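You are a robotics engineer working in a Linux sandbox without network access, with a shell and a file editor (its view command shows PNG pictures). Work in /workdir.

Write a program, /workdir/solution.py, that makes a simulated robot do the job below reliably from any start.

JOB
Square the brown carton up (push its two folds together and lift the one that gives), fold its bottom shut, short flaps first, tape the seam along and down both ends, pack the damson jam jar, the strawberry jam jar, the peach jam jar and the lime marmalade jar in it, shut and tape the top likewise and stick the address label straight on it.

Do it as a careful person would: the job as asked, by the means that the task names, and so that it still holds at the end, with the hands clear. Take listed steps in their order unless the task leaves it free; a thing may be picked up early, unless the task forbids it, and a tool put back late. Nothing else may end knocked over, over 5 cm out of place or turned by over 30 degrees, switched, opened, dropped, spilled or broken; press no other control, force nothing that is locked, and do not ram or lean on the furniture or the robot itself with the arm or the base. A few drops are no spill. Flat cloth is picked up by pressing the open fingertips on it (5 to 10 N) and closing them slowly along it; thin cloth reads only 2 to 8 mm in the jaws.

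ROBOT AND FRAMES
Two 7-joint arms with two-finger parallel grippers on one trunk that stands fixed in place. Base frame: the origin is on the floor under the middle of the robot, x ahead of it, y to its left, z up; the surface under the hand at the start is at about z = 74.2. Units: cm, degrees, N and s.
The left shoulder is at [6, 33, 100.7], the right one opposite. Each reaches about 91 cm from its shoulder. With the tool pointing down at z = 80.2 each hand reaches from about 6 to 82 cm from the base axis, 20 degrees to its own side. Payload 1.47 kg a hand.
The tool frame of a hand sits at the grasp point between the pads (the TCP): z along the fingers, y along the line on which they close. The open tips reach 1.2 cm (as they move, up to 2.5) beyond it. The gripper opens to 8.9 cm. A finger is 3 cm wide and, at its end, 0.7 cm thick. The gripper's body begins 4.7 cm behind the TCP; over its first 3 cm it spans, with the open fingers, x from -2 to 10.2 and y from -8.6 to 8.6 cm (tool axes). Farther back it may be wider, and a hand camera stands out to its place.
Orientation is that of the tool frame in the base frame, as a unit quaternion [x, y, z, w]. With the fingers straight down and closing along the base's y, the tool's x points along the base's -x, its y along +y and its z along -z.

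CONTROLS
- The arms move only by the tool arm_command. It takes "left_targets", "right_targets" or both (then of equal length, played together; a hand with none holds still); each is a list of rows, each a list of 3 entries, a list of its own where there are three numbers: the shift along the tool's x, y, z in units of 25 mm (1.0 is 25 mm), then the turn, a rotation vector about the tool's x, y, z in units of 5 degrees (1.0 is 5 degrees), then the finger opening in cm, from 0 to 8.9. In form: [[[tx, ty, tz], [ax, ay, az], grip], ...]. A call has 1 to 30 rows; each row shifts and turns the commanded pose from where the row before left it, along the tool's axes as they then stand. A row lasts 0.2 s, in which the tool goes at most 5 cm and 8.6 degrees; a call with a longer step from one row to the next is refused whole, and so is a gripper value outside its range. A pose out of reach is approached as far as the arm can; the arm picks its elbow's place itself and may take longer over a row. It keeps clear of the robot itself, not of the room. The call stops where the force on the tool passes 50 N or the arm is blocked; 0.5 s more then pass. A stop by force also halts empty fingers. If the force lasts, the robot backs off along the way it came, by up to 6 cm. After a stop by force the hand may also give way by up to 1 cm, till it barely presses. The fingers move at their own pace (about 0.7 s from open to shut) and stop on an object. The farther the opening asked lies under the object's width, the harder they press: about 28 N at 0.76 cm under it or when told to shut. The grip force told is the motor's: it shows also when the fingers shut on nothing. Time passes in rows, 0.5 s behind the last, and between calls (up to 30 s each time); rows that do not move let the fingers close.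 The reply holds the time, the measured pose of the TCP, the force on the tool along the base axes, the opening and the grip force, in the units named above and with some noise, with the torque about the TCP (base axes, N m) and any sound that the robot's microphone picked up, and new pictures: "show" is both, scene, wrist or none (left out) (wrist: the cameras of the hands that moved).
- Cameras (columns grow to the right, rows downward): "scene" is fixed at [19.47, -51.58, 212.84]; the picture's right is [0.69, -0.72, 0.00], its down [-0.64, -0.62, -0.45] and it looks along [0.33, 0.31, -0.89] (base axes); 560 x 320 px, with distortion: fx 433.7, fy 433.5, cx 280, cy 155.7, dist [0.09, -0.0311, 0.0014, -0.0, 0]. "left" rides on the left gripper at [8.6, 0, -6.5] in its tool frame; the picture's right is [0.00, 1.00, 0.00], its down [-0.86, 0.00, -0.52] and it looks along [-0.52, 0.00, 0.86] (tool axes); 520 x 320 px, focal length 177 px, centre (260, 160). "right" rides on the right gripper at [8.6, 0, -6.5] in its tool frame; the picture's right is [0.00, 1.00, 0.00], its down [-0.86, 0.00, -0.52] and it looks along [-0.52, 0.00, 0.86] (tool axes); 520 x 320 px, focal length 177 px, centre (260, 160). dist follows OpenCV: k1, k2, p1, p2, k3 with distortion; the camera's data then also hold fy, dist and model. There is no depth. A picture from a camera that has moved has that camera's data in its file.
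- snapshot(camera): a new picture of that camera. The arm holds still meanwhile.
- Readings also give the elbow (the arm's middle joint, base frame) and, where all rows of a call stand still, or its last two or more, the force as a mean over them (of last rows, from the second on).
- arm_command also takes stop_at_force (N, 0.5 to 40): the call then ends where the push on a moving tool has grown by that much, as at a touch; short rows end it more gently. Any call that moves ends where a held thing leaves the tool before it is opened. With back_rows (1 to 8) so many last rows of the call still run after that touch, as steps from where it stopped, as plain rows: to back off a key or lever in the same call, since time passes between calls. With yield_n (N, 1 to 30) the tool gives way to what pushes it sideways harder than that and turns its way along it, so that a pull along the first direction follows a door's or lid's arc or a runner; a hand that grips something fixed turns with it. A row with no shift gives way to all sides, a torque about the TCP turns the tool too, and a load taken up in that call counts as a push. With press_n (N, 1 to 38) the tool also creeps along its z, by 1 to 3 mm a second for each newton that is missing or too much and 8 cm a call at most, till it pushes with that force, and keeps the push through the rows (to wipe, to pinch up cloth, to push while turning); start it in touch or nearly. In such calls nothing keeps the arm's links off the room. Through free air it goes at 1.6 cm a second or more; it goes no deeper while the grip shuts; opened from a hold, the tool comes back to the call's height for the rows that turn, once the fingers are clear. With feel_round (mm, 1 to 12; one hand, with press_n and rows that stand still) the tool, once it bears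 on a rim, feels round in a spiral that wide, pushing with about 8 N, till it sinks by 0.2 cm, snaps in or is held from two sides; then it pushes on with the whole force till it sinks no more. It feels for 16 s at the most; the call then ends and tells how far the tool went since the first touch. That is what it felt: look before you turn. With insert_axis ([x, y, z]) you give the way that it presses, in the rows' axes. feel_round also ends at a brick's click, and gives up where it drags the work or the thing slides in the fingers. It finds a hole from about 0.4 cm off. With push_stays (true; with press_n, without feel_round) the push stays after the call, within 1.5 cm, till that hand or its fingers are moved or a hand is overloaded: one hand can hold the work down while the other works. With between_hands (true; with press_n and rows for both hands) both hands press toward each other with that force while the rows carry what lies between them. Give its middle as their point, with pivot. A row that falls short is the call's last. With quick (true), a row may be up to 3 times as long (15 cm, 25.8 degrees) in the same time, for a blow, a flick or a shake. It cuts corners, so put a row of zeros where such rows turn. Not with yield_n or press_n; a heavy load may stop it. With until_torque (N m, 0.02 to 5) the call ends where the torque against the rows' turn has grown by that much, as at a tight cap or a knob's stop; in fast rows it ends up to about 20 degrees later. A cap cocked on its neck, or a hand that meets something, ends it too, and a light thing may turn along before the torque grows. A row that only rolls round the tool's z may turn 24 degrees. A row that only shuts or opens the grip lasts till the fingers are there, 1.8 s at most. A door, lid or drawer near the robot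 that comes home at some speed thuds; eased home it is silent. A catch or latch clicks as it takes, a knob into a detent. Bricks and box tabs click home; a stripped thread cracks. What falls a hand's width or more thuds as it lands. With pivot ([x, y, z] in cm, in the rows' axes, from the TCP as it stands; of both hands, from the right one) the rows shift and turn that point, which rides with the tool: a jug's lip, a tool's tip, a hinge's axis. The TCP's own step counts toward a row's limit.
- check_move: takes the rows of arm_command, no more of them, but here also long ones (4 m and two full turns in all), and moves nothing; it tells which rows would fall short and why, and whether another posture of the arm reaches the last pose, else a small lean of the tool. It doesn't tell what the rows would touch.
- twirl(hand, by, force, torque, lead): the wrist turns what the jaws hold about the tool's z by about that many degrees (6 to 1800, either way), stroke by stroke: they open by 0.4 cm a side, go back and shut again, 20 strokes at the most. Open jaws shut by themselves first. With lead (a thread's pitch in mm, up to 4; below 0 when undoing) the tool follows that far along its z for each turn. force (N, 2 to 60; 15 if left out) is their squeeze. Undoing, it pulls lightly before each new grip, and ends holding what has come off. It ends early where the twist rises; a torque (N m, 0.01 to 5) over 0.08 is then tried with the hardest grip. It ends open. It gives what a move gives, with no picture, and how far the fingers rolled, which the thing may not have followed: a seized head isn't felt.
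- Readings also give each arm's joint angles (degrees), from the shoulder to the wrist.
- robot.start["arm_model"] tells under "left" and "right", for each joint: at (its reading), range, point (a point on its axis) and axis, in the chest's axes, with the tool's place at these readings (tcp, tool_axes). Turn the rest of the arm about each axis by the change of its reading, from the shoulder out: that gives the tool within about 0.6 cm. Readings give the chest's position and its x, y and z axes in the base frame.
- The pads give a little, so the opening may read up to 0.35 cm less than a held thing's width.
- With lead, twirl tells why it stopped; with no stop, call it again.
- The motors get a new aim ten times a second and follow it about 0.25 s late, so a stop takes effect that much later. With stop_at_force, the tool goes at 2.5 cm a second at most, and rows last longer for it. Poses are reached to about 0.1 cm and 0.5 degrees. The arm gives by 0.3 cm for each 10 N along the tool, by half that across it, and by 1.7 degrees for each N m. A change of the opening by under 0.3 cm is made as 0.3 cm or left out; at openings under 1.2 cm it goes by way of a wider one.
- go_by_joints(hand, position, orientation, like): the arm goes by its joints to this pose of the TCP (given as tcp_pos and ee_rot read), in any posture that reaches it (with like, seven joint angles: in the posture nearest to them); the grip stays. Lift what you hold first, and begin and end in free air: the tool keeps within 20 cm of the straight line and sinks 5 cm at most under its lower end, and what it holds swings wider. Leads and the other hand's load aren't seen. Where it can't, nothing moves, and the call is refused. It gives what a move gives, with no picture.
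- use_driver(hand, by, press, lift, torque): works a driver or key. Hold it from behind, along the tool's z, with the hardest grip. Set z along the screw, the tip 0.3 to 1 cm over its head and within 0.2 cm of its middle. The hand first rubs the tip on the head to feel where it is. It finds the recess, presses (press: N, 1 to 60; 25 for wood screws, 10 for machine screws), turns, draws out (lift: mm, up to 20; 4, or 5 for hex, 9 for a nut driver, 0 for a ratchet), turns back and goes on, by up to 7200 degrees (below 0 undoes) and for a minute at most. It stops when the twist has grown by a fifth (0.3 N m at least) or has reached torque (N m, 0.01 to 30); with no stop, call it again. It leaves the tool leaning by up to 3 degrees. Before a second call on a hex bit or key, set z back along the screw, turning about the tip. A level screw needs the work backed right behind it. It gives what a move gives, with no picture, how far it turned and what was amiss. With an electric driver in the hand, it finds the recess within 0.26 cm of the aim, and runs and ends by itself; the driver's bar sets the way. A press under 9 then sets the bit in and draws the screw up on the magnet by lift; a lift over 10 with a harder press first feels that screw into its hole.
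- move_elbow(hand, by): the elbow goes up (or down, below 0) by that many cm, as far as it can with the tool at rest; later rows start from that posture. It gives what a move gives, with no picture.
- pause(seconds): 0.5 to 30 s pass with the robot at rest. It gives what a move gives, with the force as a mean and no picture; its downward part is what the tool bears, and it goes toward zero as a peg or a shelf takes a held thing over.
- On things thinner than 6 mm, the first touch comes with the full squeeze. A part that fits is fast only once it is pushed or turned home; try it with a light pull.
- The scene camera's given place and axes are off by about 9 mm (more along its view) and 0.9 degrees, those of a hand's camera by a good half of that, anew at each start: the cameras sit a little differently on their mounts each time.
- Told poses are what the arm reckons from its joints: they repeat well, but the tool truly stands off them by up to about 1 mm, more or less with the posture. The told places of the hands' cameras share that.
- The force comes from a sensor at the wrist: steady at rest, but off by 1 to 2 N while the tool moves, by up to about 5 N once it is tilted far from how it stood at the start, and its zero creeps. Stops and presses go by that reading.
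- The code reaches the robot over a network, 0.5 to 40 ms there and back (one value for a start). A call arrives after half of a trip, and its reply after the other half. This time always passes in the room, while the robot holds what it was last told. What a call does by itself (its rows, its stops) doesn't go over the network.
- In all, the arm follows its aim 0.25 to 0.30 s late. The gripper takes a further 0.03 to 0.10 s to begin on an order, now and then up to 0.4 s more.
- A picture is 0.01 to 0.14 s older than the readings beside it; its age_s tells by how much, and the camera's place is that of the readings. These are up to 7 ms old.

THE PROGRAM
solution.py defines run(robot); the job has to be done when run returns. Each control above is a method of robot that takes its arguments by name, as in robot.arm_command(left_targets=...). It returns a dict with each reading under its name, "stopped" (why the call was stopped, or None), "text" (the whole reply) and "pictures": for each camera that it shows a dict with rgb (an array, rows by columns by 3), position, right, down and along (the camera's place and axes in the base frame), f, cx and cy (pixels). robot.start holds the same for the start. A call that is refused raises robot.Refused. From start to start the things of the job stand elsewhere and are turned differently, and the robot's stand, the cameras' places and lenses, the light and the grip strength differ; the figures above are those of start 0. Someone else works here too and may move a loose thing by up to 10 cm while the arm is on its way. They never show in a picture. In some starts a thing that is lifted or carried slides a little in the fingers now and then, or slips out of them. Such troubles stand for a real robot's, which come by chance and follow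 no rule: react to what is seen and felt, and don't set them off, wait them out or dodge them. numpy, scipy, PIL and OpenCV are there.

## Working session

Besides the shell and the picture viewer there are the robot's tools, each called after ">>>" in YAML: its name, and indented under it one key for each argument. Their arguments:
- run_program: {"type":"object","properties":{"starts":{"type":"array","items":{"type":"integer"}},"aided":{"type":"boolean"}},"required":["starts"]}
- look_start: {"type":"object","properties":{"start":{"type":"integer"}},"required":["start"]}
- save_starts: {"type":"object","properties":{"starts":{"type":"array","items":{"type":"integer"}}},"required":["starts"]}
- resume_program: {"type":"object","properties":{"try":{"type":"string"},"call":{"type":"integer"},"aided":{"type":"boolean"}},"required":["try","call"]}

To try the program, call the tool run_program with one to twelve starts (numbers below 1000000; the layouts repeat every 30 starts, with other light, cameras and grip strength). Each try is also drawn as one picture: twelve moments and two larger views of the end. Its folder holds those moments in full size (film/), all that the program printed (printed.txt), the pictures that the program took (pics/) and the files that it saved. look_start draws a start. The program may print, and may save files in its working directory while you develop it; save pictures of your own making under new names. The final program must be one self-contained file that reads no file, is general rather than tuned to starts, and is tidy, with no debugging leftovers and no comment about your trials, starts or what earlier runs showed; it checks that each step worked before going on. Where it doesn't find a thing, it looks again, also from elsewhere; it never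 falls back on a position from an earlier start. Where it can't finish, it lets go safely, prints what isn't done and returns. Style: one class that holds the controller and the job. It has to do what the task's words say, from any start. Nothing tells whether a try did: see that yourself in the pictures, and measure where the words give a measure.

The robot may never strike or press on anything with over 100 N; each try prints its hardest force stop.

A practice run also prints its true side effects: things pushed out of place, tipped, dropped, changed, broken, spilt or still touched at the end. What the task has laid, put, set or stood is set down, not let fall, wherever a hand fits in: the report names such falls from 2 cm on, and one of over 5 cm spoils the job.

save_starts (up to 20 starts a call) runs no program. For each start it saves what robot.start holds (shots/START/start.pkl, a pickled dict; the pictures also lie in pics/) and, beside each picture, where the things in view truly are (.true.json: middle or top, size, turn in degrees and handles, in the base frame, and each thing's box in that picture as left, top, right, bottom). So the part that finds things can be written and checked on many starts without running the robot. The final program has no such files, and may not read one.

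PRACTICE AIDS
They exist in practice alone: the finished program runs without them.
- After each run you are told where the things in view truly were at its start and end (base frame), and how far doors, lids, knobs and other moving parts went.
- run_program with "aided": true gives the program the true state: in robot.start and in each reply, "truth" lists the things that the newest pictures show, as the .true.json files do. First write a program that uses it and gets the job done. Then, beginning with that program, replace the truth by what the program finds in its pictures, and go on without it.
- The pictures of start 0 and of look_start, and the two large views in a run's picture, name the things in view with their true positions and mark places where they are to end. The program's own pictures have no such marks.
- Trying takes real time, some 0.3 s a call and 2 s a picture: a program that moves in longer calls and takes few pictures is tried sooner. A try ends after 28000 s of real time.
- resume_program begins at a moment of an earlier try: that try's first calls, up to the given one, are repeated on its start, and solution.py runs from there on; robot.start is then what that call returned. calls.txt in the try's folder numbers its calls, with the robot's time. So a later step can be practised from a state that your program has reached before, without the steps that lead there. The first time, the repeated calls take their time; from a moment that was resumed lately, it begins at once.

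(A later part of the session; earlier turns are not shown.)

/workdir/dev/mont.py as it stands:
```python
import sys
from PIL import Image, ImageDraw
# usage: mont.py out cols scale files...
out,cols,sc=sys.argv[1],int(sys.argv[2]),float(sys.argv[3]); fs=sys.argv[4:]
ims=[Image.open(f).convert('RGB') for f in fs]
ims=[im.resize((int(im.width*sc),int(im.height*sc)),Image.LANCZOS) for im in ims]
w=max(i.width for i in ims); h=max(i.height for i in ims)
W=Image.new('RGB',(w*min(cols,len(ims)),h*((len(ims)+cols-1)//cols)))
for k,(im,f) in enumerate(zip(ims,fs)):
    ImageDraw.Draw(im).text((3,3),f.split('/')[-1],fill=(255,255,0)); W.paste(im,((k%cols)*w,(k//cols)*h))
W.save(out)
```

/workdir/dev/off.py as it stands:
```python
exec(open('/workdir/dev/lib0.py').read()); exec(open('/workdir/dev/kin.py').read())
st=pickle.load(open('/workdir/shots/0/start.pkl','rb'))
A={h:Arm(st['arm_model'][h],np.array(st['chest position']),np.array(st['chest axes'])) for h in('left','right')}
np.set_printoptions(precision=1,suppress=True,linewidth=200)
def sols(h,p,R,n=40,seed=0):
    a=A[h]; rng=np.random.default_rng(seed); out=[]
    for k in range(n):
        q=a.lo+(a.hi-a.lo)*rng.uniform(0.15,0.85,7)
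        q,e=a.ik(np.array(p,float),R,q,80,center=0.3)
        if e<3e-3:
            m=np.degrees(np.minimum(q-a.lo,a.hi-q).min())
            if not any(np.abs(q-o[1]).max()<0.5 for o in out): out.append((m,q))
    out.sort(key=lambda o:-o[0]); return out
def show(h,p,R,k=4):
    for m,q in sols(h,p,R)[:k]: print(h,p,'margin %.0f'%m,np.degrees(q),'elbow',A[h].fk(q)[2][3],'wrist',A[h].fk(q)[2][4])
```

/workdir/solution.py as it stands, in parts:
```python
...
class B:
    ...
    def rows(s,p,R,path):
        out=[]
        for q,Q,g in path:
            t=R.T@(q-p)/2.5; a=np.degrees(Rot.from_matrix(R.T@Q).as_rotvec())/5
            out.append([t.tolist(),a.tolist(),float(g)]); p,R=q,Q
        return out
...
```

>>> resume_program:
  try: "008_start0"
  call: 5

```text
start 0: the program ran to its end; ended at 12 s after 2 calls; force stops 0; side effects: none; picture: runs/012_start0/film.png
truly, at the start (base frame, cm): brown carton middle [60.0, -11.0, 74.4], turned -90.0 degrees; damson jam jar middle [53.1, 16.0, 77.1], turned -117.0 degrees; brown carton inside top [56.0, -11.0, 81.5], turned -90.0 degrees; strawberry jam jar middle [47.0, 5.7, 77.2], turned 133.0 degrees; peach jam jar middle [49.5, 25.4, 77.1], turned 138.0 degrees; lime marmalade jar middle [63.3, 19.9, 77.1], turned 174.0 degrees; address label middle [71.0, 13.0, 81.5], turned -90.0 degrees; brown carton left bottom flap middle [52.3, -8.0, 75.0], turned to 0.0 degrees (shut 90.0, open 0.0); brown carton front bottom flap middle [51.9, -11.0, 74.4], turned to 0.0 degrees (shut 90.0, open 0.0); brown carton back bottom flap middle [51.9, -25.0, 75.3], turned to 0.0 degrees (shut 90.0, open 0.0); brown carton left wall middle [60.0, -8.0, 75.0], turned to 2.0 degrees (shut 90.0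, open 0.0); brown carton back wall middle [60.0, -25.0, 75.3], turned to 178.0 degrees (shut 90.0, open 0.0); brown carton left top flap middle [67.7, -8.0, 75.0], turned to 0.0 degrees (shut 90.0, open 0.0); brown carton front top flap middle [68.1, -11.0, 74.4], turned to 0.0 degrees (shut 90.0, open 0.0); brown carton back top flap middle [68.1, -25.0, 75.3], turned to 0.0 degrees (shut 90.0, open 0.0)
truly, at the end (base frame, cm): brown carton middle [60.0, -11.0, 74.4], turned -90.0 degrees; damson jam jar middle [53.1, 16.0, 77.1], turned -117.0 degrees; brown carton inside top [56.0, -11.0, 81.5], turned -90.0 degrees; strawberry jam jar middle [47.0, 5.7, 77.2], turned 133.0 degrees; peach jam jar middle [49.5, 25.4, 77.1], turned 138.0 degrees; lime marmalade jar middle [63.3, 19.9, 77.1], turned 174.0 degrees; address label middle [71.0, 13.0, 81.5], turned -90.0 degrees; brown carton back bottom flap middle [51.9, -25.0, 75.3], turned to 0.0 degrees (shut 90.0, open 0.0); brown carton back wall middle [60.0, -25.0, 75.3], turned to 178.0 degrees (shut 90.0, open 0.0); red tape gun middle [63.4, -48.3, 76.9], turned 5.0 degrees; brown carton back top flap middle [68.1, -25.0, 75.3], turned to 0.0 degrees (shut 90.0, open 0.0); brown carton front bottom flap middle [51.9, -11.0, 74.4], turned to 0.0 degrees (shut 90.0, open 0.0); brown carton left bottom flap middle [52.3, -8.0, 75.0], turned to 0.0 degrees (shut 90.0, open 0.0); brown carton left wall middle [60.0, -8.0, 75.0], turned to 2.0 degrees (shut 90.0, open 0.0); label feeder middle [73.6, 13.0, 77.7], turned -90.0 degrees; brown carton front top flap middle [68.1, -11.0, 74.4], turned to 0.0 degrees (shut 90.0, open 0.0)
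truly, parts that move: brown carton left bottom flap turns from 90 (shut) to 0 (open) degrees: 0 at the start, 0 to 0 on the way, 0 at the end; brown carton front bottom flap turns from 90 (shut) to 0 (open) degrees: 0 at the start, 0 to 0 on the way, 0 at the end; brown carton back bottom flap turns from 90 (shut) to 0 (open) degrees: 0 at the start, 0 to 0 on the way, 0 at the end; brown carton left wall turns from 90 (shut) to 0 (open) degrees: 2 at the start, 2 to 2 on the way, 2 at the end; brown carton back wall turns from 90 (shut) to 0 (open) degrees: 178 at the start, 178 to 178 on the way, 178 at the end; brown carton left top flap turns from 90 (shut) to 0 (open) degrees: 0 at the start, 0 to 0 on the way, 0 at the end; brown carton front top flap turns from 90 (shut) to 0 (open) degrees: 0 at the start, 0 to 0 on the way, 0 at the end; brown carton back top flap turns from 90 (shut) to 0 (open) degrees: 0 at the start, 0 to 0 on the way, 0 at the end
```

```bash
cd /workdir; R=$(ls -d runs/* | tail -1); echo $R; cut -c1-600 $R/log.txt | grep -v -e '^right_' -e chest
```

```text
runs/012_start0
clock: 10.3
left_tcp_pos: [44.48, 15.86, 105.25]
left_ee_rot: [0.653, 0.758, 0.0, -0.001]
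left_contact_force: [-0.1, 0.0, 0.1]
left_torque: [0.01, -0.02, 0.0]
left_gripper_width: 0.0
left_finger_force: 22.6
left_joint angles: [165.0, -101.5, -28.4, 105.3, -85.4, 152.3, -175.2]
left_elbow: [35.3, 38.32, 99.41]
left hand out of reach, approached as far as the arm can: row 12 (row 12: joint 7 at its end (1 is at the shoulder); short by 0.9 cm and 7.0 degrees)
left joints allow a turn about the tool's z of: [0.0, -360.0]
left want [60.   1.5 84.5] at [44.54, 15.79, 105.25] dR 98.5 F [0.0, 0.1, 0.0] w 0.0 ff 22.5  [165.0, -101.4, -28.4, 105.1, -85.5, 152.2, -175.3]
clock: 11.8
left_tcp_pos: [44.54, 15.79, 105.25]
left_ee_rot: [0.653, 0.758, 0.0, -0.001]
left_contact_force: [0.0, 0.1, 0.0]
left_torque: [-0.03, 0.01, 0.0]
left_gripper_width: 0.0
left_finger_force: 22.5
left_joint angles: [165.0, -101.4, -28.4, 105.1, -85.5, 152.2, -175.3]
left_elbow: [35.3, 38.32, 99.41]
left hand out of reach, approached as far as the arm can: row 1 (row 1: joint 7 at its end
{'stopped': None, 'text': 'left hand would fall short: row 1, 2, 3, 4, 5, 6, 7, 8, 9, 10, 11, 12, 13 (row 1: joint 7 at its end (1 is at the shoulder); short by 1.8 cm and 8.0 degrees; another posture of the arm reaches the last pose)', 'left hand would fall short': 'row 1, 2, 3, 4, 5, 6, 7, 8, 9, 10, 11, 12, 13 (row 1: joint 7 at its end (1 is at the shoulder); short by 1.8 cm and 8.0 degrees; another posture of the arm reaches the last pose)', 'pictures': {}}
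```

```bash
cd /workdir
cat > dev/core.py <<'EOF'
import numpy as np, cv2
from scipy.spatial.transform import Rotation as Rot
X,Y,Z=np.eye(3)
HANDS=('left','right')
def unit(v):
    v=np.asarray(v,float); return v/np.linalg.norm(v)
def rot(axis,deg): return cv2.Rodrigues(unit(axis)*np.radians(deg))[0]
def sin(d): return np.sin(np.radians(d))
def cos(d): return np.cos(np.radians(d))
def frame_zy(z,y):
    z=unit(z); y=unit(np.asarray(y,float)-z*(y@z)); return np.column_stack([np.cross(y,z),y,z])
def frame_zx(z,x):
    z=unit(z); x=unit(np.asarray(x,float)-z*(x@z)); return np.column_stack([x,np.cross(z,x),z])
NEUTRAL=frame_zx(-Z,X)
CAM_P=np.array([8.6,0,-6.5]); CAM_R=np.array([[0,1,0],[-0.856,0,-0.517],[-0.517,0,0.856]]).T
def swing(z):
    c=np.cross(-Z,z); s=np.linalg.norm(c)
    return np.zeros(3) if s<1e-9 else c/s*np.arctan2(s,-z[2])
def split(R):
    sw=swing(R[:,2]); M=NEUTRAL.T@cv2.Rodrigues(sw)[0].T@R
    return sw,np.degrees(np.arctan2(M[1,0],M[0,0]))
def join(sw,tw): return cv2.Rodrigues(sw)[0]@NEUTRAL@rot(Z,tw)
def angle(R,Q): return np.degrees(np.linalg.norm(cv2.Rodrigues(R.T@Q)[0]))
def reach(g): return 1.2+1.3*np.sqrt(max(0,1-(g/8.9)**2.2))
def tip_pose(tip,R,g=0.0): return np.array(tip,float)-reach(g)*R[:,2],R,g

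class Motion:
    def __init__(s,robot):
        s.robot=robot; s.last=dict(robot.start); s.cmd={}; s.twist={}
        for h in HANDS:
            w=s.last[h+'_gripper_width']
            s.cmd[h]=(*s.pose(h),0.0 if s.last[h+'_finger_force']>10 else min(8.9,w))
    def pose(s,h): return np.array(s.last[h+'_tcp_pos'],float),Rot.from_quat(s.last[h+'_ee_rot']).as_matrix()
    def tip(s,h):
        p,R=s.pose(h); return p+reach(s.last[h+'_gripper_width'])*R[:,2]
    def force(s,h): return np.array(s.last[h+'_contact_force'],float)
    def call(s,name,**kw):
        r=getattr(s.robot,name)(**kw); s.last={**s.last,**r}; return r
    def twist_of(s,h,R):
        sw,tw=split(R)
        if h=='right' and tw>140: tw-=360
        if h=='left' and tw<-140: tw+=360
        return sw,tw
    def steps(s,h,a,b,n):
        (s0,t0),(s1,t1)=s.twist_of(h,a[1]),s.twist_of(h,b[1])
        return [(a[0]+(b[0]-a[0])*f,join(s0+(s1-s0)*f,t0+(t1-t0)*f),b[2]) for f in np.arange(1,n+1)/n]
    def count(s,h,a,b,v,w):
        (s0,t0),(s1,t1)=s.twist_of(h,a[1]),s.twist_of(h,b[1])
        turn=np.degrees(np.linalg.norm(s1-s0))+abs(t1-t0)
        if turn<40: turn=angle(a[1],b[1])*1.05
        return max(1,int(np.ceil(max(np.linalg.norm(b[0]-a[0])/v,turn/w))))
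    def move(s,left=None,right=None,v=4.0,w=8.0,hold=0,n=None,**kw):
        """left/right: one (p,R,g) or a list of them; None entries keep the value."""
        ways={h:(x if isinstance(x,list) else [x]) for h,x in(('left',left),('right',right)) if x is not None}
        m=max(len(x) for x in ways.values()); paths={h:[] for h in ways}; at={h:s.cmd[h] for h in ways}
        for i in range(m):
            to={}
            for h,x in ways.items():
                t=x[min(i,len(x)-1)]; t=tuple(t)+(None,)*(3-len(t))
                to[h]=tuple(a if b is None else (np.array(b,float) if k<2 else b) for k,(a,b) in enumerate(zip(at[h],t)))
            k=n or max(s.count(h,at[h],to[h],v,w) for h in ways)
            for h in ways: paths[h]+=s.steps(h,at[h],to[h],k)
            at=to
        for h in ways: paths[h]+=[paths[h][-1]]*hold
        return s.play(paths,**kw)
    def play(s,paths,**kw):
        n=len(next(iter(paths.values())))
        for i in range(0,n,30):
            args={}
            for h,path in paths.items():
                p,R,_=s.cmd[h]; rows=[]
                for q,Q,g in path[i:i+30]:
                    rows.append([(R.T@(q-p)/2.5).tolist(),(np.degrees(cv2.Rodrigues(R.T@Q)[0].ravel())/5).tolist(),float(g)]); p,R=q,Q
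                args[h+'_targets']=rows
            r=s.call('arm_command',**args,**kw)
            short='out of reach' in r['text']
            for h,path in paths.items():
                s.cmd[h]=path[i:i+30][-1]
                if r['stopped'] or short or 'press_n' in kw or 'yield_n' in kw: s.cmd[h]=(*s.pose(h),s.cmd[h][2])
            s.note(r,paths)
            if r['stopped'] or short: break
        return r
    def note(s,r,paths): pass
    def shift(s,h,d,**kw): return s.move(**{h:(s.cmd[h][0]+np.array(d,float),)},**kw)
    def snap(s,c): return s.call('snapshot',camera=c)['pictures'][c]
    def eye_pose(s,eye,at,down):
        al=unit(np.array(at,float)-eye); d=unit(np.asarray(down,float)-al*(down@al))
        u,_,vt=np.linalg.svd(np.column_stack([np.cross(d,al),d,al])@CAM_R.T); R=u@vt
        return np.array(eye,float)-R@CAM_P,R
EOF
cat > dev/dbg.py <<'EOF'
import builtins, pickle
np.set_printoptions(precision=2,suppress=True,linewidth=200)
def print(*a):
    with open('log.txt','a') as f: builtins.print(*a,file=f)
def r1(v): return [round(float(x),1) for x in v]
class Dbg(Motion):
    ncall=0
    def call(s,name,**kw):
        s.ncall+=1; return super().call(name,**kw)
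    def note(s,r,paths):
        if (r['stopped'] and 'as was asked' not in r['stopped']) or 'out of reach' in r['text']:
            print('  !!',s.ncall,(r['stopped'] or '')[:150],[l[:200] for l in r['text'].split('\n') if 'out of reach' in l],[s.last[h+'_joint angles'] for h in paths])
    def tr(s,name):
        T=s.last.get('truth',[])
        if isinstance(T,dict): T=T['things']
        for t in T:
            if t['name']==name or t['name']=='brown carton '+name: return t
        return {}
    def st(s,tag,*names,J=False,T=False):
        L=s.last
        out=[f'{s.ncall} {tag}']
        for h in HANDS:
            out+=[h[0].upper(),r1(s.tip(h)),'F',L[h+'_contact_force'],'w%.1f'%L[h+'_gripper_width']]
            if T: out+=['T',L[h+'_torque']]
            if J: out+=[[int(x) for x in L[h+'_joint angles']]]
        for n in names:
            t=s.tr(n); out+=[n.replace(' wall','').replace(' flap',''),t.get('now'),t.get('centre')]
        print(*[str(o).replace(', ',',') for o in out])
    def flaps(s,which='bottom'):
        print('   flaps',{k:s.tr(f'{k} {which} flap').get('now') for k in('left','right','front','back')},'wall',s.tr('left wall').get('now'),s.tr('right wall').get('now'),'inside',s.tr('inside').get('top'),s.tr('inside').get('yaw'))
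EOF
cat > dev/e5.py <<'EOF'
def run(robot):
    b=Dbg(robot); N=('left wall','back wall')
    ins=b.tr('inside'); yaw=ins['yaw']+90; Ry=rot(Z,yaw); a=Ry@Y; hh=Ry@X
    c=np.array(ins['top'])+4*hh-7*a; c[2]=75.5
    b.move(left=([45,15,105],NEUTRAL,0),right=(c+[0,0,25],Ry@NEUTRAL,7)); b.st('hover',J=True)
    b.move(right=tip_pose(c+Z*2,Ry@NEUTRAL,7)); b.move(right=tip_pose(c-Z,Ry@NEUTRAL,7),stop_at_force=4); b.st('touch',*N)
    goal=np.array([56,-21,75.5])
    p=b.cmd['right'][0].copy(); p[:2]=goal[:2]
    b.move(right=(p,NEUTRAL),v=1,w=3,press_n=6); b.st('drag',*N); b.flaps()
    b.shift('right',[0,0,9])
    ins=b.tr('inside'); yaw=ins['yaw']+90; Ry=rot(Z,yaw); a=Ry@Y; hh=Ry@X
    c=np.array(ins['top'])+4*hh-7*a; c[2]=74.2
    RL=rot(hh,-25)@Ry@NEUTRAL; RR=rot(hh,10)@Ry@NEUTRAL
    A=c+17.2*a; B=c-17.2*a
    b.move(left=[tip_pose(A+1.5*a+Z*15,RL),tip_pose(A+1.5*a+Z*2,RL)],right=[tip_pose(B-1.5*a+Z*12,RR),tip_pose(B-1.5*a+Z*2,RR)])
    for h in HANDS:
        b.shift(h,-3*Z,stop_at_force=3); b.st('floor'); b.shift(h,0.15*Z)
    b.snap('scene')
    for F in (15,22,30,37):
        b.move(left=(None,),right=(None,),n=8,press_n=F,between_hands=True); b.st('press %d'%F,*N)
        for k in range(4):
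            b.move(left=(None,),right=(b.cmd['right'][0]+1.2*Z,),n=4,press_n=F,between_hands=True); b.st('lift',*N)
        if b.tr('left wall')['now']>8: break
        b.move(left=(None,),right=(b.cmd['right'][0]-4.8*Z,),n=8,press_n=F,between_hands=True)
    b.snap('scene')
EOF
cat > dev/b.sh <<'EOF'
#!/bin/bash
cd /workdir; cat dev/core.py dev/dbg.py "$@" > solution.py; python3 -m py_compile solution.py
EOF
cat > dev/l.sh <<'EOF'
#!/bin/bash
cd /workdir; for R in $(ls -d runs/* | tail -${1:-1}); do echo $R; cut -c1-${2:-260} $R/log.txt; cat $R/printed.txt | tail -5; done
EOF
chmod +x dev/*.sh; dev/b.sh dev/e5.py
```

```text
(no output)
```

>>> run_program:
  starts: [0]
  aided: true

```text
start 0: the program ran to its end; ended at 56 s after 35 calls; force stops 0; side effects: jam carton is still touched; jam carton left is still touched; jam carton back is still touched; picture: runs/013_start0/film.png
truly, at the start (base frame, cm): brown carton middle [60.0, -11.0, 74.4], turned -90.0 degrees; damson jam jar middle [53.1, 16.0, 77.1], turned -117.0 degrees; brown carton inside top [56.0, -11.0, 81.5], turned -90.0 degrees; strawberry jam jar middle [47.0, 5.7, 77.2], turned 133.0 degrees; peach jam jar middle [49.5, 25.4, 77.1], turned 138.0 degrees; lime marmalade jar middle [63.3, 19.9, 77.1], turned 174.0 degrees; address label middle [71.0, 13.0, 81.5], turned -90.0 degrees; brown carton left bottom flap middle [52.3, -8.0, 75.0], turned to 0.0 degrees (shut 90.0, open 0.0); brown carton front bottom flap middle [51.9, -11.0, 74.4], turned to 0.0 degrees (shut 90.0, open 0.0); brown carton back bottom flap middle [51.9, -25.0, 75.3], turned to 0.0 degrees (shut 90.0, open 0.0); brown carton left wall middle [60.0, -8.0, 75.0], turned to 2.0 degrees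 (shut 90.0, open 0.0); brown carton back wall middle [60.0, -25.0, 75.3], turned to 178.0 degrees (shut 90.0, open 0.0); brown carton left top flap middle [67.7, -8.0, 75.0], turned to 0.0 degrees (shut 90.0, open 0.0); brown carton front top flap middle [68.1, -11.0, 74.4], turned to 0.0 degrees (shut 90.0, open 0.0); brown carton back top flap middle [68.1, -25.0, 75.3], turned to 0.0 degrees (shut 90.0, open 0.0)
truly, at the end (base frame, cm): brown carton middle [57.7, -13.5, 74.4], turned -91.0 degrees; damson jam jar middle [53.1, 16.0, 77.1], turned -117.0 degrees; brown carton inside top [53.8, -13.4, 81.5], turned -91.0 degrees; strawberry jam jar middle [47.0, 5.7, 77.2], turned 133.0 degrees; peach jam jar middle [49.5, 25.4, 77.1], turned 138.0 degrees; lime marmalade jar middle [63.3, 19.9, 77.1], turned 174.0 degrees; address label middle [71.0, 13.0, 81.5], turned -90.0 degrees; brown carton left wall middle [57.8, -9.7, 77.9], turned to 27.2 degrees (shut 90.0, open 0.0); brown carton right wall middle [57.3, -29.8, 77.6], turned to 27.2 degrees (shut 90.0, open 0.0); brown carton left top flap middle [65.6, -9.9, 77.9], turned to 0.0 degrees (shut 90.0, open 0.0); brown carton left bottom flap middle [50.1, -9.5, 77.9], turned to 0.0 degrees (shut 90.0, open 0.0); brown carton back wall middle [57.4, -26.0, 81.1], turned to 152.8 degrees (shut 90.0, open 0.0); brown carton right top flap middle [65.1, -30.0, 77.6], turned to -0.0 degrees (shut 90.0, open 0.0); brown carton back bottom flap middle [49.3, -25.8, 81.1], turned to 0.0 degrees (shut 90.0, open 0.0); brown carton front top flap middle [65.9, -13.7, 74.4], turned to 0.0 degrees (shut 90.0, open 0.0); brown carton front bottom flap middle [49.6, -13.3, 74.4], turned to 0.1 degrees (shut 90.0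, open 0.0)
truly, parts that move: brown carton left bottom flap turns from 90 (shut) to 0 (open) degrees: 0 at the start, 0 to 0 on the way, 0 at the end; brown carton front bottom flap turns from 90 (shut) to 0 (open) degrees: 0 at the start, 0 to 0.1 on the way, 0.1 at the end; brown carton back bottom flap turns from 90 (shut) to 0 (open) degrees: 0 at the start, 0 to 0 on the way, 0 at the end; brown carton left wall turns from 90 (shut) to 0 (open) degrees: 2 at the start, 2 to 27.2 on the way, 27.2 at the end; brown carton back wall turns from 90 (shut) to 0 (open) degrees: 178 at the start, 152.8 to 178 on the way, 152.8 at the end; brown carton left top flap turns from 90 (shut) to 0 (open) degrees: 0 at the start, 0 to 0 on the way, 0 at the end; brown carton front top flap turns from 90 (shut) to 0 (open) degrees: 0 at the start, 0 to 0 on the way, 0 at the end; brown carton back top flap turns from 90 (shut) to 0 (open) degrees: 0 at the start, 0 to 0 on the way, 0 at the end
```

```bash
/workdir/dev/l.sh
```

```text
runs/013_start0
1 hover L [45.1,15.0,102.5] F [0.0,0.0,0.0] w0.0 [14,-9,9,113,1,76,23] R [60.1,-18.0,98.6] F [0.0,-0.2,0.0] w7.0 [45,20,-36,88,12,75,7]
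3 touch L [45.0,15.0,102.5] F [-0.1,0.1,0.1] w0.0 R [60.0,-18.0,75.3] F [0.2,-0.3,0.8] w7.0 left 2.0 [60.1,-8.0,75.0] back 178.0 [60.1,-25.0,75.3]
4 drag L [45.0,15.0,102.5] F [-0.2,0.1,0.1] w0.0 R [56.2,-20.8,75.2] F [1.6,0.7,4.2] w7.0 left 2.0 [56.7,-10.4,75.0] back 178.0 [56.8,-27.4,75.3]
   flaps {'left': 0.0, 'right': None, 'front': 0.1, 'back': 0.0} wall 2.0 None inside [52.8, -13.4, 81.5] -90.0
7 floor L [56.9,-1.5,74.3] F [0.0,-0.2,1.2] w0.0 R [56.6,-39.3,76.0] F [0.1,-0.2,0.1] w0.0
9 floor L [56.9,-1.5,74.4] F [-0.3,-0.2,0.1] w0.0 R [56.6,-39.2,74.2] F [0.1,-0.4,-0.1] w0.0
12 press 15 L [57.4,-2.7,74.4] F [-0.3,14.4,3.0] w0.0 R [56.6,-38.1,74.4] F [-0.1,-14.8,-0.1] w0.0 left 2.0 [57.1,-10.0,75.0] back 178.0 [56.9,-27.0,75.3]
13 lift L [57.4,-2.7,74.4] F [-0.2,14.6,2.8] w0.0 R [56.6,-38.0,75.7] F [-0.3,-13.8,0.1] w0.0 left 2.0 [57.1,-9.9,75.3] back 178.0 [56.9,-26.9,76.2]
14 lift L [57.4,-2.7,74.4] F [-1.1,15.3,3.4] w0.0 R [56.6,-37.9,76.9] F [0.0,-14.1,0.9] w0.0 left 2.1 [57.2,-9.9,75.5] back 178.0 [56.9,-26.9,77.1]
15 lift L [57.4,-2.8,74.4] F [-0.5,15.8,3.3] w0.0 R [56.6,-37.9,78.1] F [-0.1,-14.3,1.8] w0.0 left 2.1 [57.2,-9.9,75.8] back 178.0 [56.9,-26.8,77.9]
16 lift L [57.4,-2.8,74.4] F [0.0,15.0,2.9] w0.0 R [56.6,-37.7,79.3] F [-0.3,-13.6,2.0] w0.0 left 2.1 [57.2,-9.9,76.0] back 178.0 [57.0,-26.7,78.8]
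18 press 22 L [57.5,-2.8,74.4] F [-0.2,21.3,3.2] w0.0 R [56.6,-38.1,74.5] F [-0.6,-23.1,0.4] w0.0 left 2.1 [57.3,-10.0,75.0] back 177.9 [57.0,-27.0,75.4]
19 lift L [57.5,-2.8,74.4] F [-0.3,21.6,3.4] w0.0 R [56.6,-38.0,75.7] F [0.1,-20.8,0.9] w0.0 left 2.1 [57.3,-9.9,75.3] back 177.9 [57.0,-26.9,76.2]
20 lift L [57.6,-2.8,74.4] F [-0.4,22.5,3.6] w0.0 R [56.6,-38.0,77.0] F [-0.3,-20.0,1.5] w0.0 left 2.2 [57.3,-9.9,75.6] back 177.9 [57.0,-26.9,77.1]
21 lift L [57.6,-2.9,74.4] F [-0.8,22.9,3.9] w0.0 R [56.6,-37.9,78.3] F [-0.6,-21.1,2.6] w0.0 left 2.2 [57.3,-10.0,75.8] back 177.9 [57.0,-26.8,78.0]
22 lift L [57.6,-2.9,74.4] F [0.0,22.8,3.5] w0.0 R [56.7,-37.7,79.5] F [-0.6,-21.2,3.4] w0.0 left 2.2 [57.4,-10.0,76.1] back 177.9 [57.1,-26.8,78.9]
24 press 30 L [57.8,-2.8,74.4] F [-1.3,29.6,5.4] w0.0 R [56.6,-38.1,74.7] F [-0.6,-30.3,0.6] w0.0 left 2.2 [57.5,-10.0,75.1] back 177.8 [57.1,-27.0,75.5]
25 lift L [57.8,-2.8,74.4] F [-1.3,29.8,5.3] w0.0 R [56.6,-38.0,76.0] F [-0.2,-29.4,1.1] w0.0 left 2.2 [57.5,-9.9,75.3] back 177.8 [57.1,-26.9,76.4]
26 lift L [57.8,-2.8,74.4] F [-2.2,31.3,5.9] w0.0 R [56.7,-37.9,77.2] F [-0.2,-28.7,2.5] w0.0 left 2.3 [57.5,-9.9,75.6] back 177.8 [57.1,-26.8,77.3]
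27 lift L [57.9,-2.9,74.4] F [-1.0,30.8,5.5] w0.0 R [56.7,-37.8,78.5] F [-0.4,-28.0,3.4] w0.0 left 2.3 [57.6,-10.0,75.8] back 177.8 [57.1,-26.8,78.2]
28 lift L [57.9,-2.9,74.4] F [-0.9,32.0,5.8] w0.0 R [56.7,-37.7,79.7] F [-0.4,-27.9,4.6] w0.0 left 2.3 [57.6,-9.9,76.1] back 177.7 [57.2,-26.7,79.0]
30 press 37 L [58.0,-2.9,74.3] F [-2.4,37.0,7.7] w0.0 R [56.6,-38.2,74.8] F [-0.3,-37.9,1.7] w0.0 left 4.0 [57.6,-10.0,75.2] back 176.0 [57.1,-27.0,75.7]
31 lift L [58.0,-2.9,74.3] F [-2.2,37.1,7.6] w0.0 R [56.6,-38.0,76.2] F [-1.5,-35.8,4.3] w0.0 left 9.4 [57.7,-9.9,75.9] back 170.6 [57.2,-26.9,77.1]
32 lift L [58.0,-2.9,74.4] F [-2.5,38.0,8.0] w0.0 R [56.7,-37.7,77.5] F [-0.7,-33.8,6.6] w0.0 left 15.2 [57.7,-9.8,76.6] back 164.8 [57.3,-26.6,78.4]
33 lift L [58.1,-3.0,74.3] F [-0.8,37.8,6.2] w0.0 R [56.8,-37.4,78.9] F [-1.3,-32.0,9.8] w0.0 left 21.1 [57.8,-9.7,77.3] back 159.0 [57.3,-26.3,79.8]
34 lift L [58.1,-3.3,74.3] F [0.2,37.9,5.7] w0.0 R [56.9,-37.1,80.2] F [-1.4,-30.9,13.2] w0.0 left 27.2 [57.8,-9.7,77.9] back 152.8 [57.4,-26.0,81.1]
```

```bash
cd /workdir && ls . dev runs | head -80 && cat dev/core.py dev/dbg.py dev/b.sh dev/l.sh dev/e5.py
```

```text
.:
__pycache__
dev
pics
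runs
shots
solution.py
start0
v

dev:
b.sh
core.py
dbg.py
e1.py
e2.py
e3.py
e4.py
e5.py
kin.py
l.sh
lib0.py
mont.py
off.py
vis.py

runs:
002_start1
004_start0
005_start0
006_start0
007_start0
008_start0
009_start0
010_start0
011_start0
012_start0
013_start0
import numpy as np, cv2
from scipy.spatial.transform import Rotation as Rot
X,Y,Z=np.eye(3)
HANDS=('left','right')
def unit(v):
    v=np.asarray(v,float); return v/np.linalg.norm(v)
def rot(axis,deg): return cv2.Rodrigues(unit(axis)*np.radians(deg))[0]
def sin(d): return np.sin(np.radians(d))
def cos(d): return np.cos(np.radians(d))
def frame_zy(z,y):
    z=unit(z); y=unit(np.asarray(y,float)-z*(y@z)); return np.column_stack([np.cross(y,z),y,z])
def frame_zx(z,x):
    z=unit(z); x=unit(np.asarray(x,float)-z*(x@z)); return np.column_stack([x,np.cross(z,x),z])
NEUTRAL=frame_zx(-Z,X)
CAM_P=np.array([8.6,0,-6.5]); CAM_R=np.array([[0,1,0],[-0.856,0,-0.517],[-0.517,0,0.856]]).T
def swing(z):
    c=np.cross(-Z,z); s=np.linalg.norm(c)
    return np.zeros(3) if s<1e-9 else c/s*np.arctan2(s,-z[2])
def split(R):
    sw=swing(R[:,2]); M=NEUTRAL.T@cv2.Rodrigues(sw)[0].T@R
    return sw,np.degrees(np.arctan2(M[1,0],M[0,0]))
def join(sw,tw): return cv2.Rodrigues(sw)[0]@NEUTRAL@rot(Z,tw)
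def angle(R,Q): return np.degrees(np.linalg.norm(cv2.Rodrigues(R.T@Q)[0]))
def reach(g): return 1.2+1.3*np.sqrt(max(0,1-(g/8.9)**2.2))
def tip_pose(tip,R,g=0.0): return np.array(tip,float)-reach(g)*R[:,2],R,g

class Motion:
    def __init__(s,robot):
        s.robot=robot; s.last=dict(robot.start); s.cmd={}; s.twist={}
        for h in HANDS:
            w=s.last[h+'_gripper_width']
            s.cmd[h]=(*s.pose(h),0.0 if s.last[h+'_finger_force']>10 else min(8.9,w))
    def pose(s,h): return np.array(s.last[h+'_tcp_pos'],float),Rot.from_quat(s.last[h+'_ee_rot']).as_matrix()
    def tip(s,h):
        p,R=s.pose(h); return p+reach(s.last[h+'_gripper_width'])*R[:,2]
    def force(s,h): return np.array(s.last[h+'_contact_force'],float)
    def call(s,name,**kw):
        r=getattr(s.robot,name)(**kw); s.last={**s.last,**r}; return r
    def twist_of(s,h,R):
        sw,tw=split(R)
        if h=='right' and tw>140: tw-=360
        if h=='left' and tw<-140: tw+=360
        return sw,tw
    def steps(s,h,a,b,n):
        (s0,t0),(s1,t1)=s.twist_of(h,a[1]),s.twist_of(h,b[1])
        return [(a[0]+(b[0]-a[0])*f,join(s0+(s1-s0)*f,t0+(t1-t0)*f),b[2]) for f in np.arange(1,n+1)/n]
    def count(s,h,a,b,v,w):
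        (s0,t0),(s1,t1)=s.twist_of(h,a[1]),s.twist_of(h,b[1])
        turn=np.degrees(np.linalg.norm(s1-s0))+abs(t1-t0)
        if turn<40: turn=angle(a[1],b[1])*1.05
        return max(1,int(np.ceil(max(np.linalg.norm(b[0]-a[0])/v,turn/w))))
    def move(s,left=None,right=None,v=4.0,w=8.0,hold=0,n=None,**kw):
        """left/right: one (p,R,g) or a list of them; None entries keep the value."""
        ways={h:(x if isinstance(x,list) else [x]) for h,x in(('left',left),('right',right)) if x is not None}
        m=max(len(x) for x in ways.values()); paths={h:[] for h in ways}; at={h:s.cmd[h] for h in ways}
        for i in range(m):
            to={}
            for h,x in ways.items():
                t=x[min(i,len(x)-1)]; t=tuple(t)+(None,)*(3-len(t))
                to[h]=tuple(a if b is None else (np.array(b,float) if k<2 else b) for k,(a,b) in enumerate(zip(at[h],t)))
            k=n or max(s.count(h,at[h],to[h],v,w) for h in ways)
            for h in ways: paths[h]+=s.steps(h,at[h],to[h],k)
            at=to
        for h in ways: paths[h]+=[paths[h][-1]]*hold
        return s.play(paths,**kw)
    def play(s,paths,**kw):
        n=len(next(iter(paths.values())))
        for i in range(0,n,30):
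            args={}
            for h,path in paths.items():
                p,R,_=s.cmd[h]; rows=[]
                for q,Q,g in path[i:i+30]:
                    rows.append([(R.T@(q-p)/2.5).tolist(),(np.degrees(cv2.Rodrigues(R.T@Q)[0].ravel())/5).tolist(),float(g)]); p,R=q,Q
                args[h+'_targets']=rows
            r=s.call('arm_command',**args,**kw)
            short='out of reach' in r['text']
            for h,path in paths.items():
                s.cmd[h]=path[i:i+30][-1]
                if r['stopped'] or short or 'press_n' in kw or 'yield_n' in kw: s.cmd[h]=(*s.pose(h),s.cmd[h][2])
            s.note(r,paths)
            if r['stopped'] or short: break
        return r
    def note(s,r,paths): pass
    def shift(s,h,d,**kw): return s.move(**{h:(s.cmd[h][0]+np.array(d,float),)},**kw)
    def snap(s,c): return s.call('snapshot',camera=c)['pictures'][c]
    def eye_pose(s,eye,at,down):
        al=unit(np.array(at,float)-eye); d=unit(np.asarray(down,float)-al*(down@al))
        u,_,vt=np.linalg.svd(np.column_stack([np.cross(d,al),d,al])@CAM_R.T); R=u@vt
        return np.array(eye,float)-R@CAM_P,R
import builtins, pickle
np.set_printoptions(precision=2,suppress=True,linewidth=200)
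def print(*a):
    with open('log.txt','a') as f: builtins.print(*a,file=f)
def r1(v): return [round(float(x),1) for x in v]
class Dbg(Motion):
    ncall=0
    def call(s,name,**kw):
        s.ncall+=1; return super().call(name,**kw)
    def note(s,r,paths):
        if (r['stopped'] and 'as was asked' not in r['stopped']) or 'out of reach' in r['text']:
            print('  !!',s.ncall,(r['stopped'] or '')[:150],[l[:200] for l in r['text'].split('\n') if 'out of reach' in l],[s.last[h+'_joint angles'] for h in paths])
    def tr(s,name):
        T=s.last.get('truth',[])
        if isinstance(T,dict): T=T['things']
        for t in T:
            if t['name']==name or t['name']=='brown carton '+name: return t
        return {}
    def st(s,tag,*names,J=False,T=False):
        L=s.last
        out=[f'{s.ncall} {tag}']
        for h in HANDS:
            out+=[h[0].upper(),r1(s.tip(h)),'F',L[h+'_contact_force'],'w%.1f'%L[h+'_gripper_width']]
            if T: out+=['T',L[h+'_torque']]
            if J: out+=[[int(x) for x in L[h+'_joint angles']]]
        for n in names:
            t=s.tr(n); out+=[n.replace(' wall','').replace(' flap',''),t.get('now'),t.get('centre')]
        print(*[str(o).replace(', ',',') for o in out])
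    def flaps(s,which='bottom'):
        print('   flaps',{k:s.tr(f'{k} {which} flap').get('now') for k in('left','right','front','back')},'wall',s.tr('left wall').get('now'),s.tr('right wall').get('now'),'inside',s.tr('inside').get('top'),s.tr('inside').get('yaw'))
#!/bin/bash
cd /workdir; cat dev/core.py dev/dbg.py "$@" > solution.py; python3 -m py_compile solution.py
#!/bin/bash
cd /workdir; for R in $(ls -d runs/* | tail -${1:-1}); do echo $R; cut -c1-${2:-260} $R/log.txt; cat $R/printed.txt | tail -5; done
def run(robot):
    b=Dbg(robot); N=('left wall','back wall')
    ins=b.tr('inside'); yaw=ins['yaw']+90; Ry=rot(Z,yaw); a=Ry@Y; hh=Ry@X
    c=np.array(ins['top'])+4*hh-7*a; c[2]=75.5
    b.move(left=([45,15,105],NEUTRAL,0),right=(c+[0,0,25],Ry@NEUTRAL,7)); b.st('hover',J=True)
    b.move(right=tip_pose(c+Z*2,Ry@NEUTRAL,7)); b.move(right=tip_pose(c-Z,Ry@NEUTRAL,7),stop_at_force=4); b.st('touch',*N)
    goal=np.array([56,-21,75.5])
    p=b.cmd['right'][0].copy(); p[:2]=goal[:2]
    b.move(right=(p,NEUTRAL),v=1,w=3,press_n=6); b.st('drag',*N); b.flaps()
    b.shift('right',[0,0,9])
    ins=b.tr('inside'); yaw=ins['yaw']+90; Ry=rot(Z,yaw); a=Ry@Y; hh=Ry@X
    c=np.array(ins['top'])+4*hh-7*a; c[2]=74.2
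    RL=rot(hh,-25)@Ry@NEUTRAL; RR=rot(hh,10)@Ry@NEUTRAL
    A=c+17.2*a; B=c-17.2*a
    b.move(left=[tip_pose(A+1.5*a+Z*15,RL),tip_pose(A+1.5*a+Z*2,RL)],right=[tip_pose(B-1.5*a+Z*12,RR),tip_pose(B-1.5*a+Z*2,RR)])
    for h in HANDS:
        b.shift(h,-3*Z,stop_at_force=3); b.st('floor'); b.shift(h,0.15*Z)
    b.snap('scene')
    for F in (15,22,30,37):
        b.move(left=(None,),right=(None,),n=8,press_n=F,between_hands=True); b.st('press %d'%F,*N)
        for k in range(4):
            b.move(left=(None,),right=(b.cmd['right'][0]+1.2*Z,),n=4,press_n=F,between_hands=True); b.st('lift',*N)
        if b.tr('left wall')['now']>8: break
        b.move(left=(None,),right=(b.cmd['right'][0]-4.8*Z,),n=8,press_n=F,between_hands=True)
    b.snap('scene')
```

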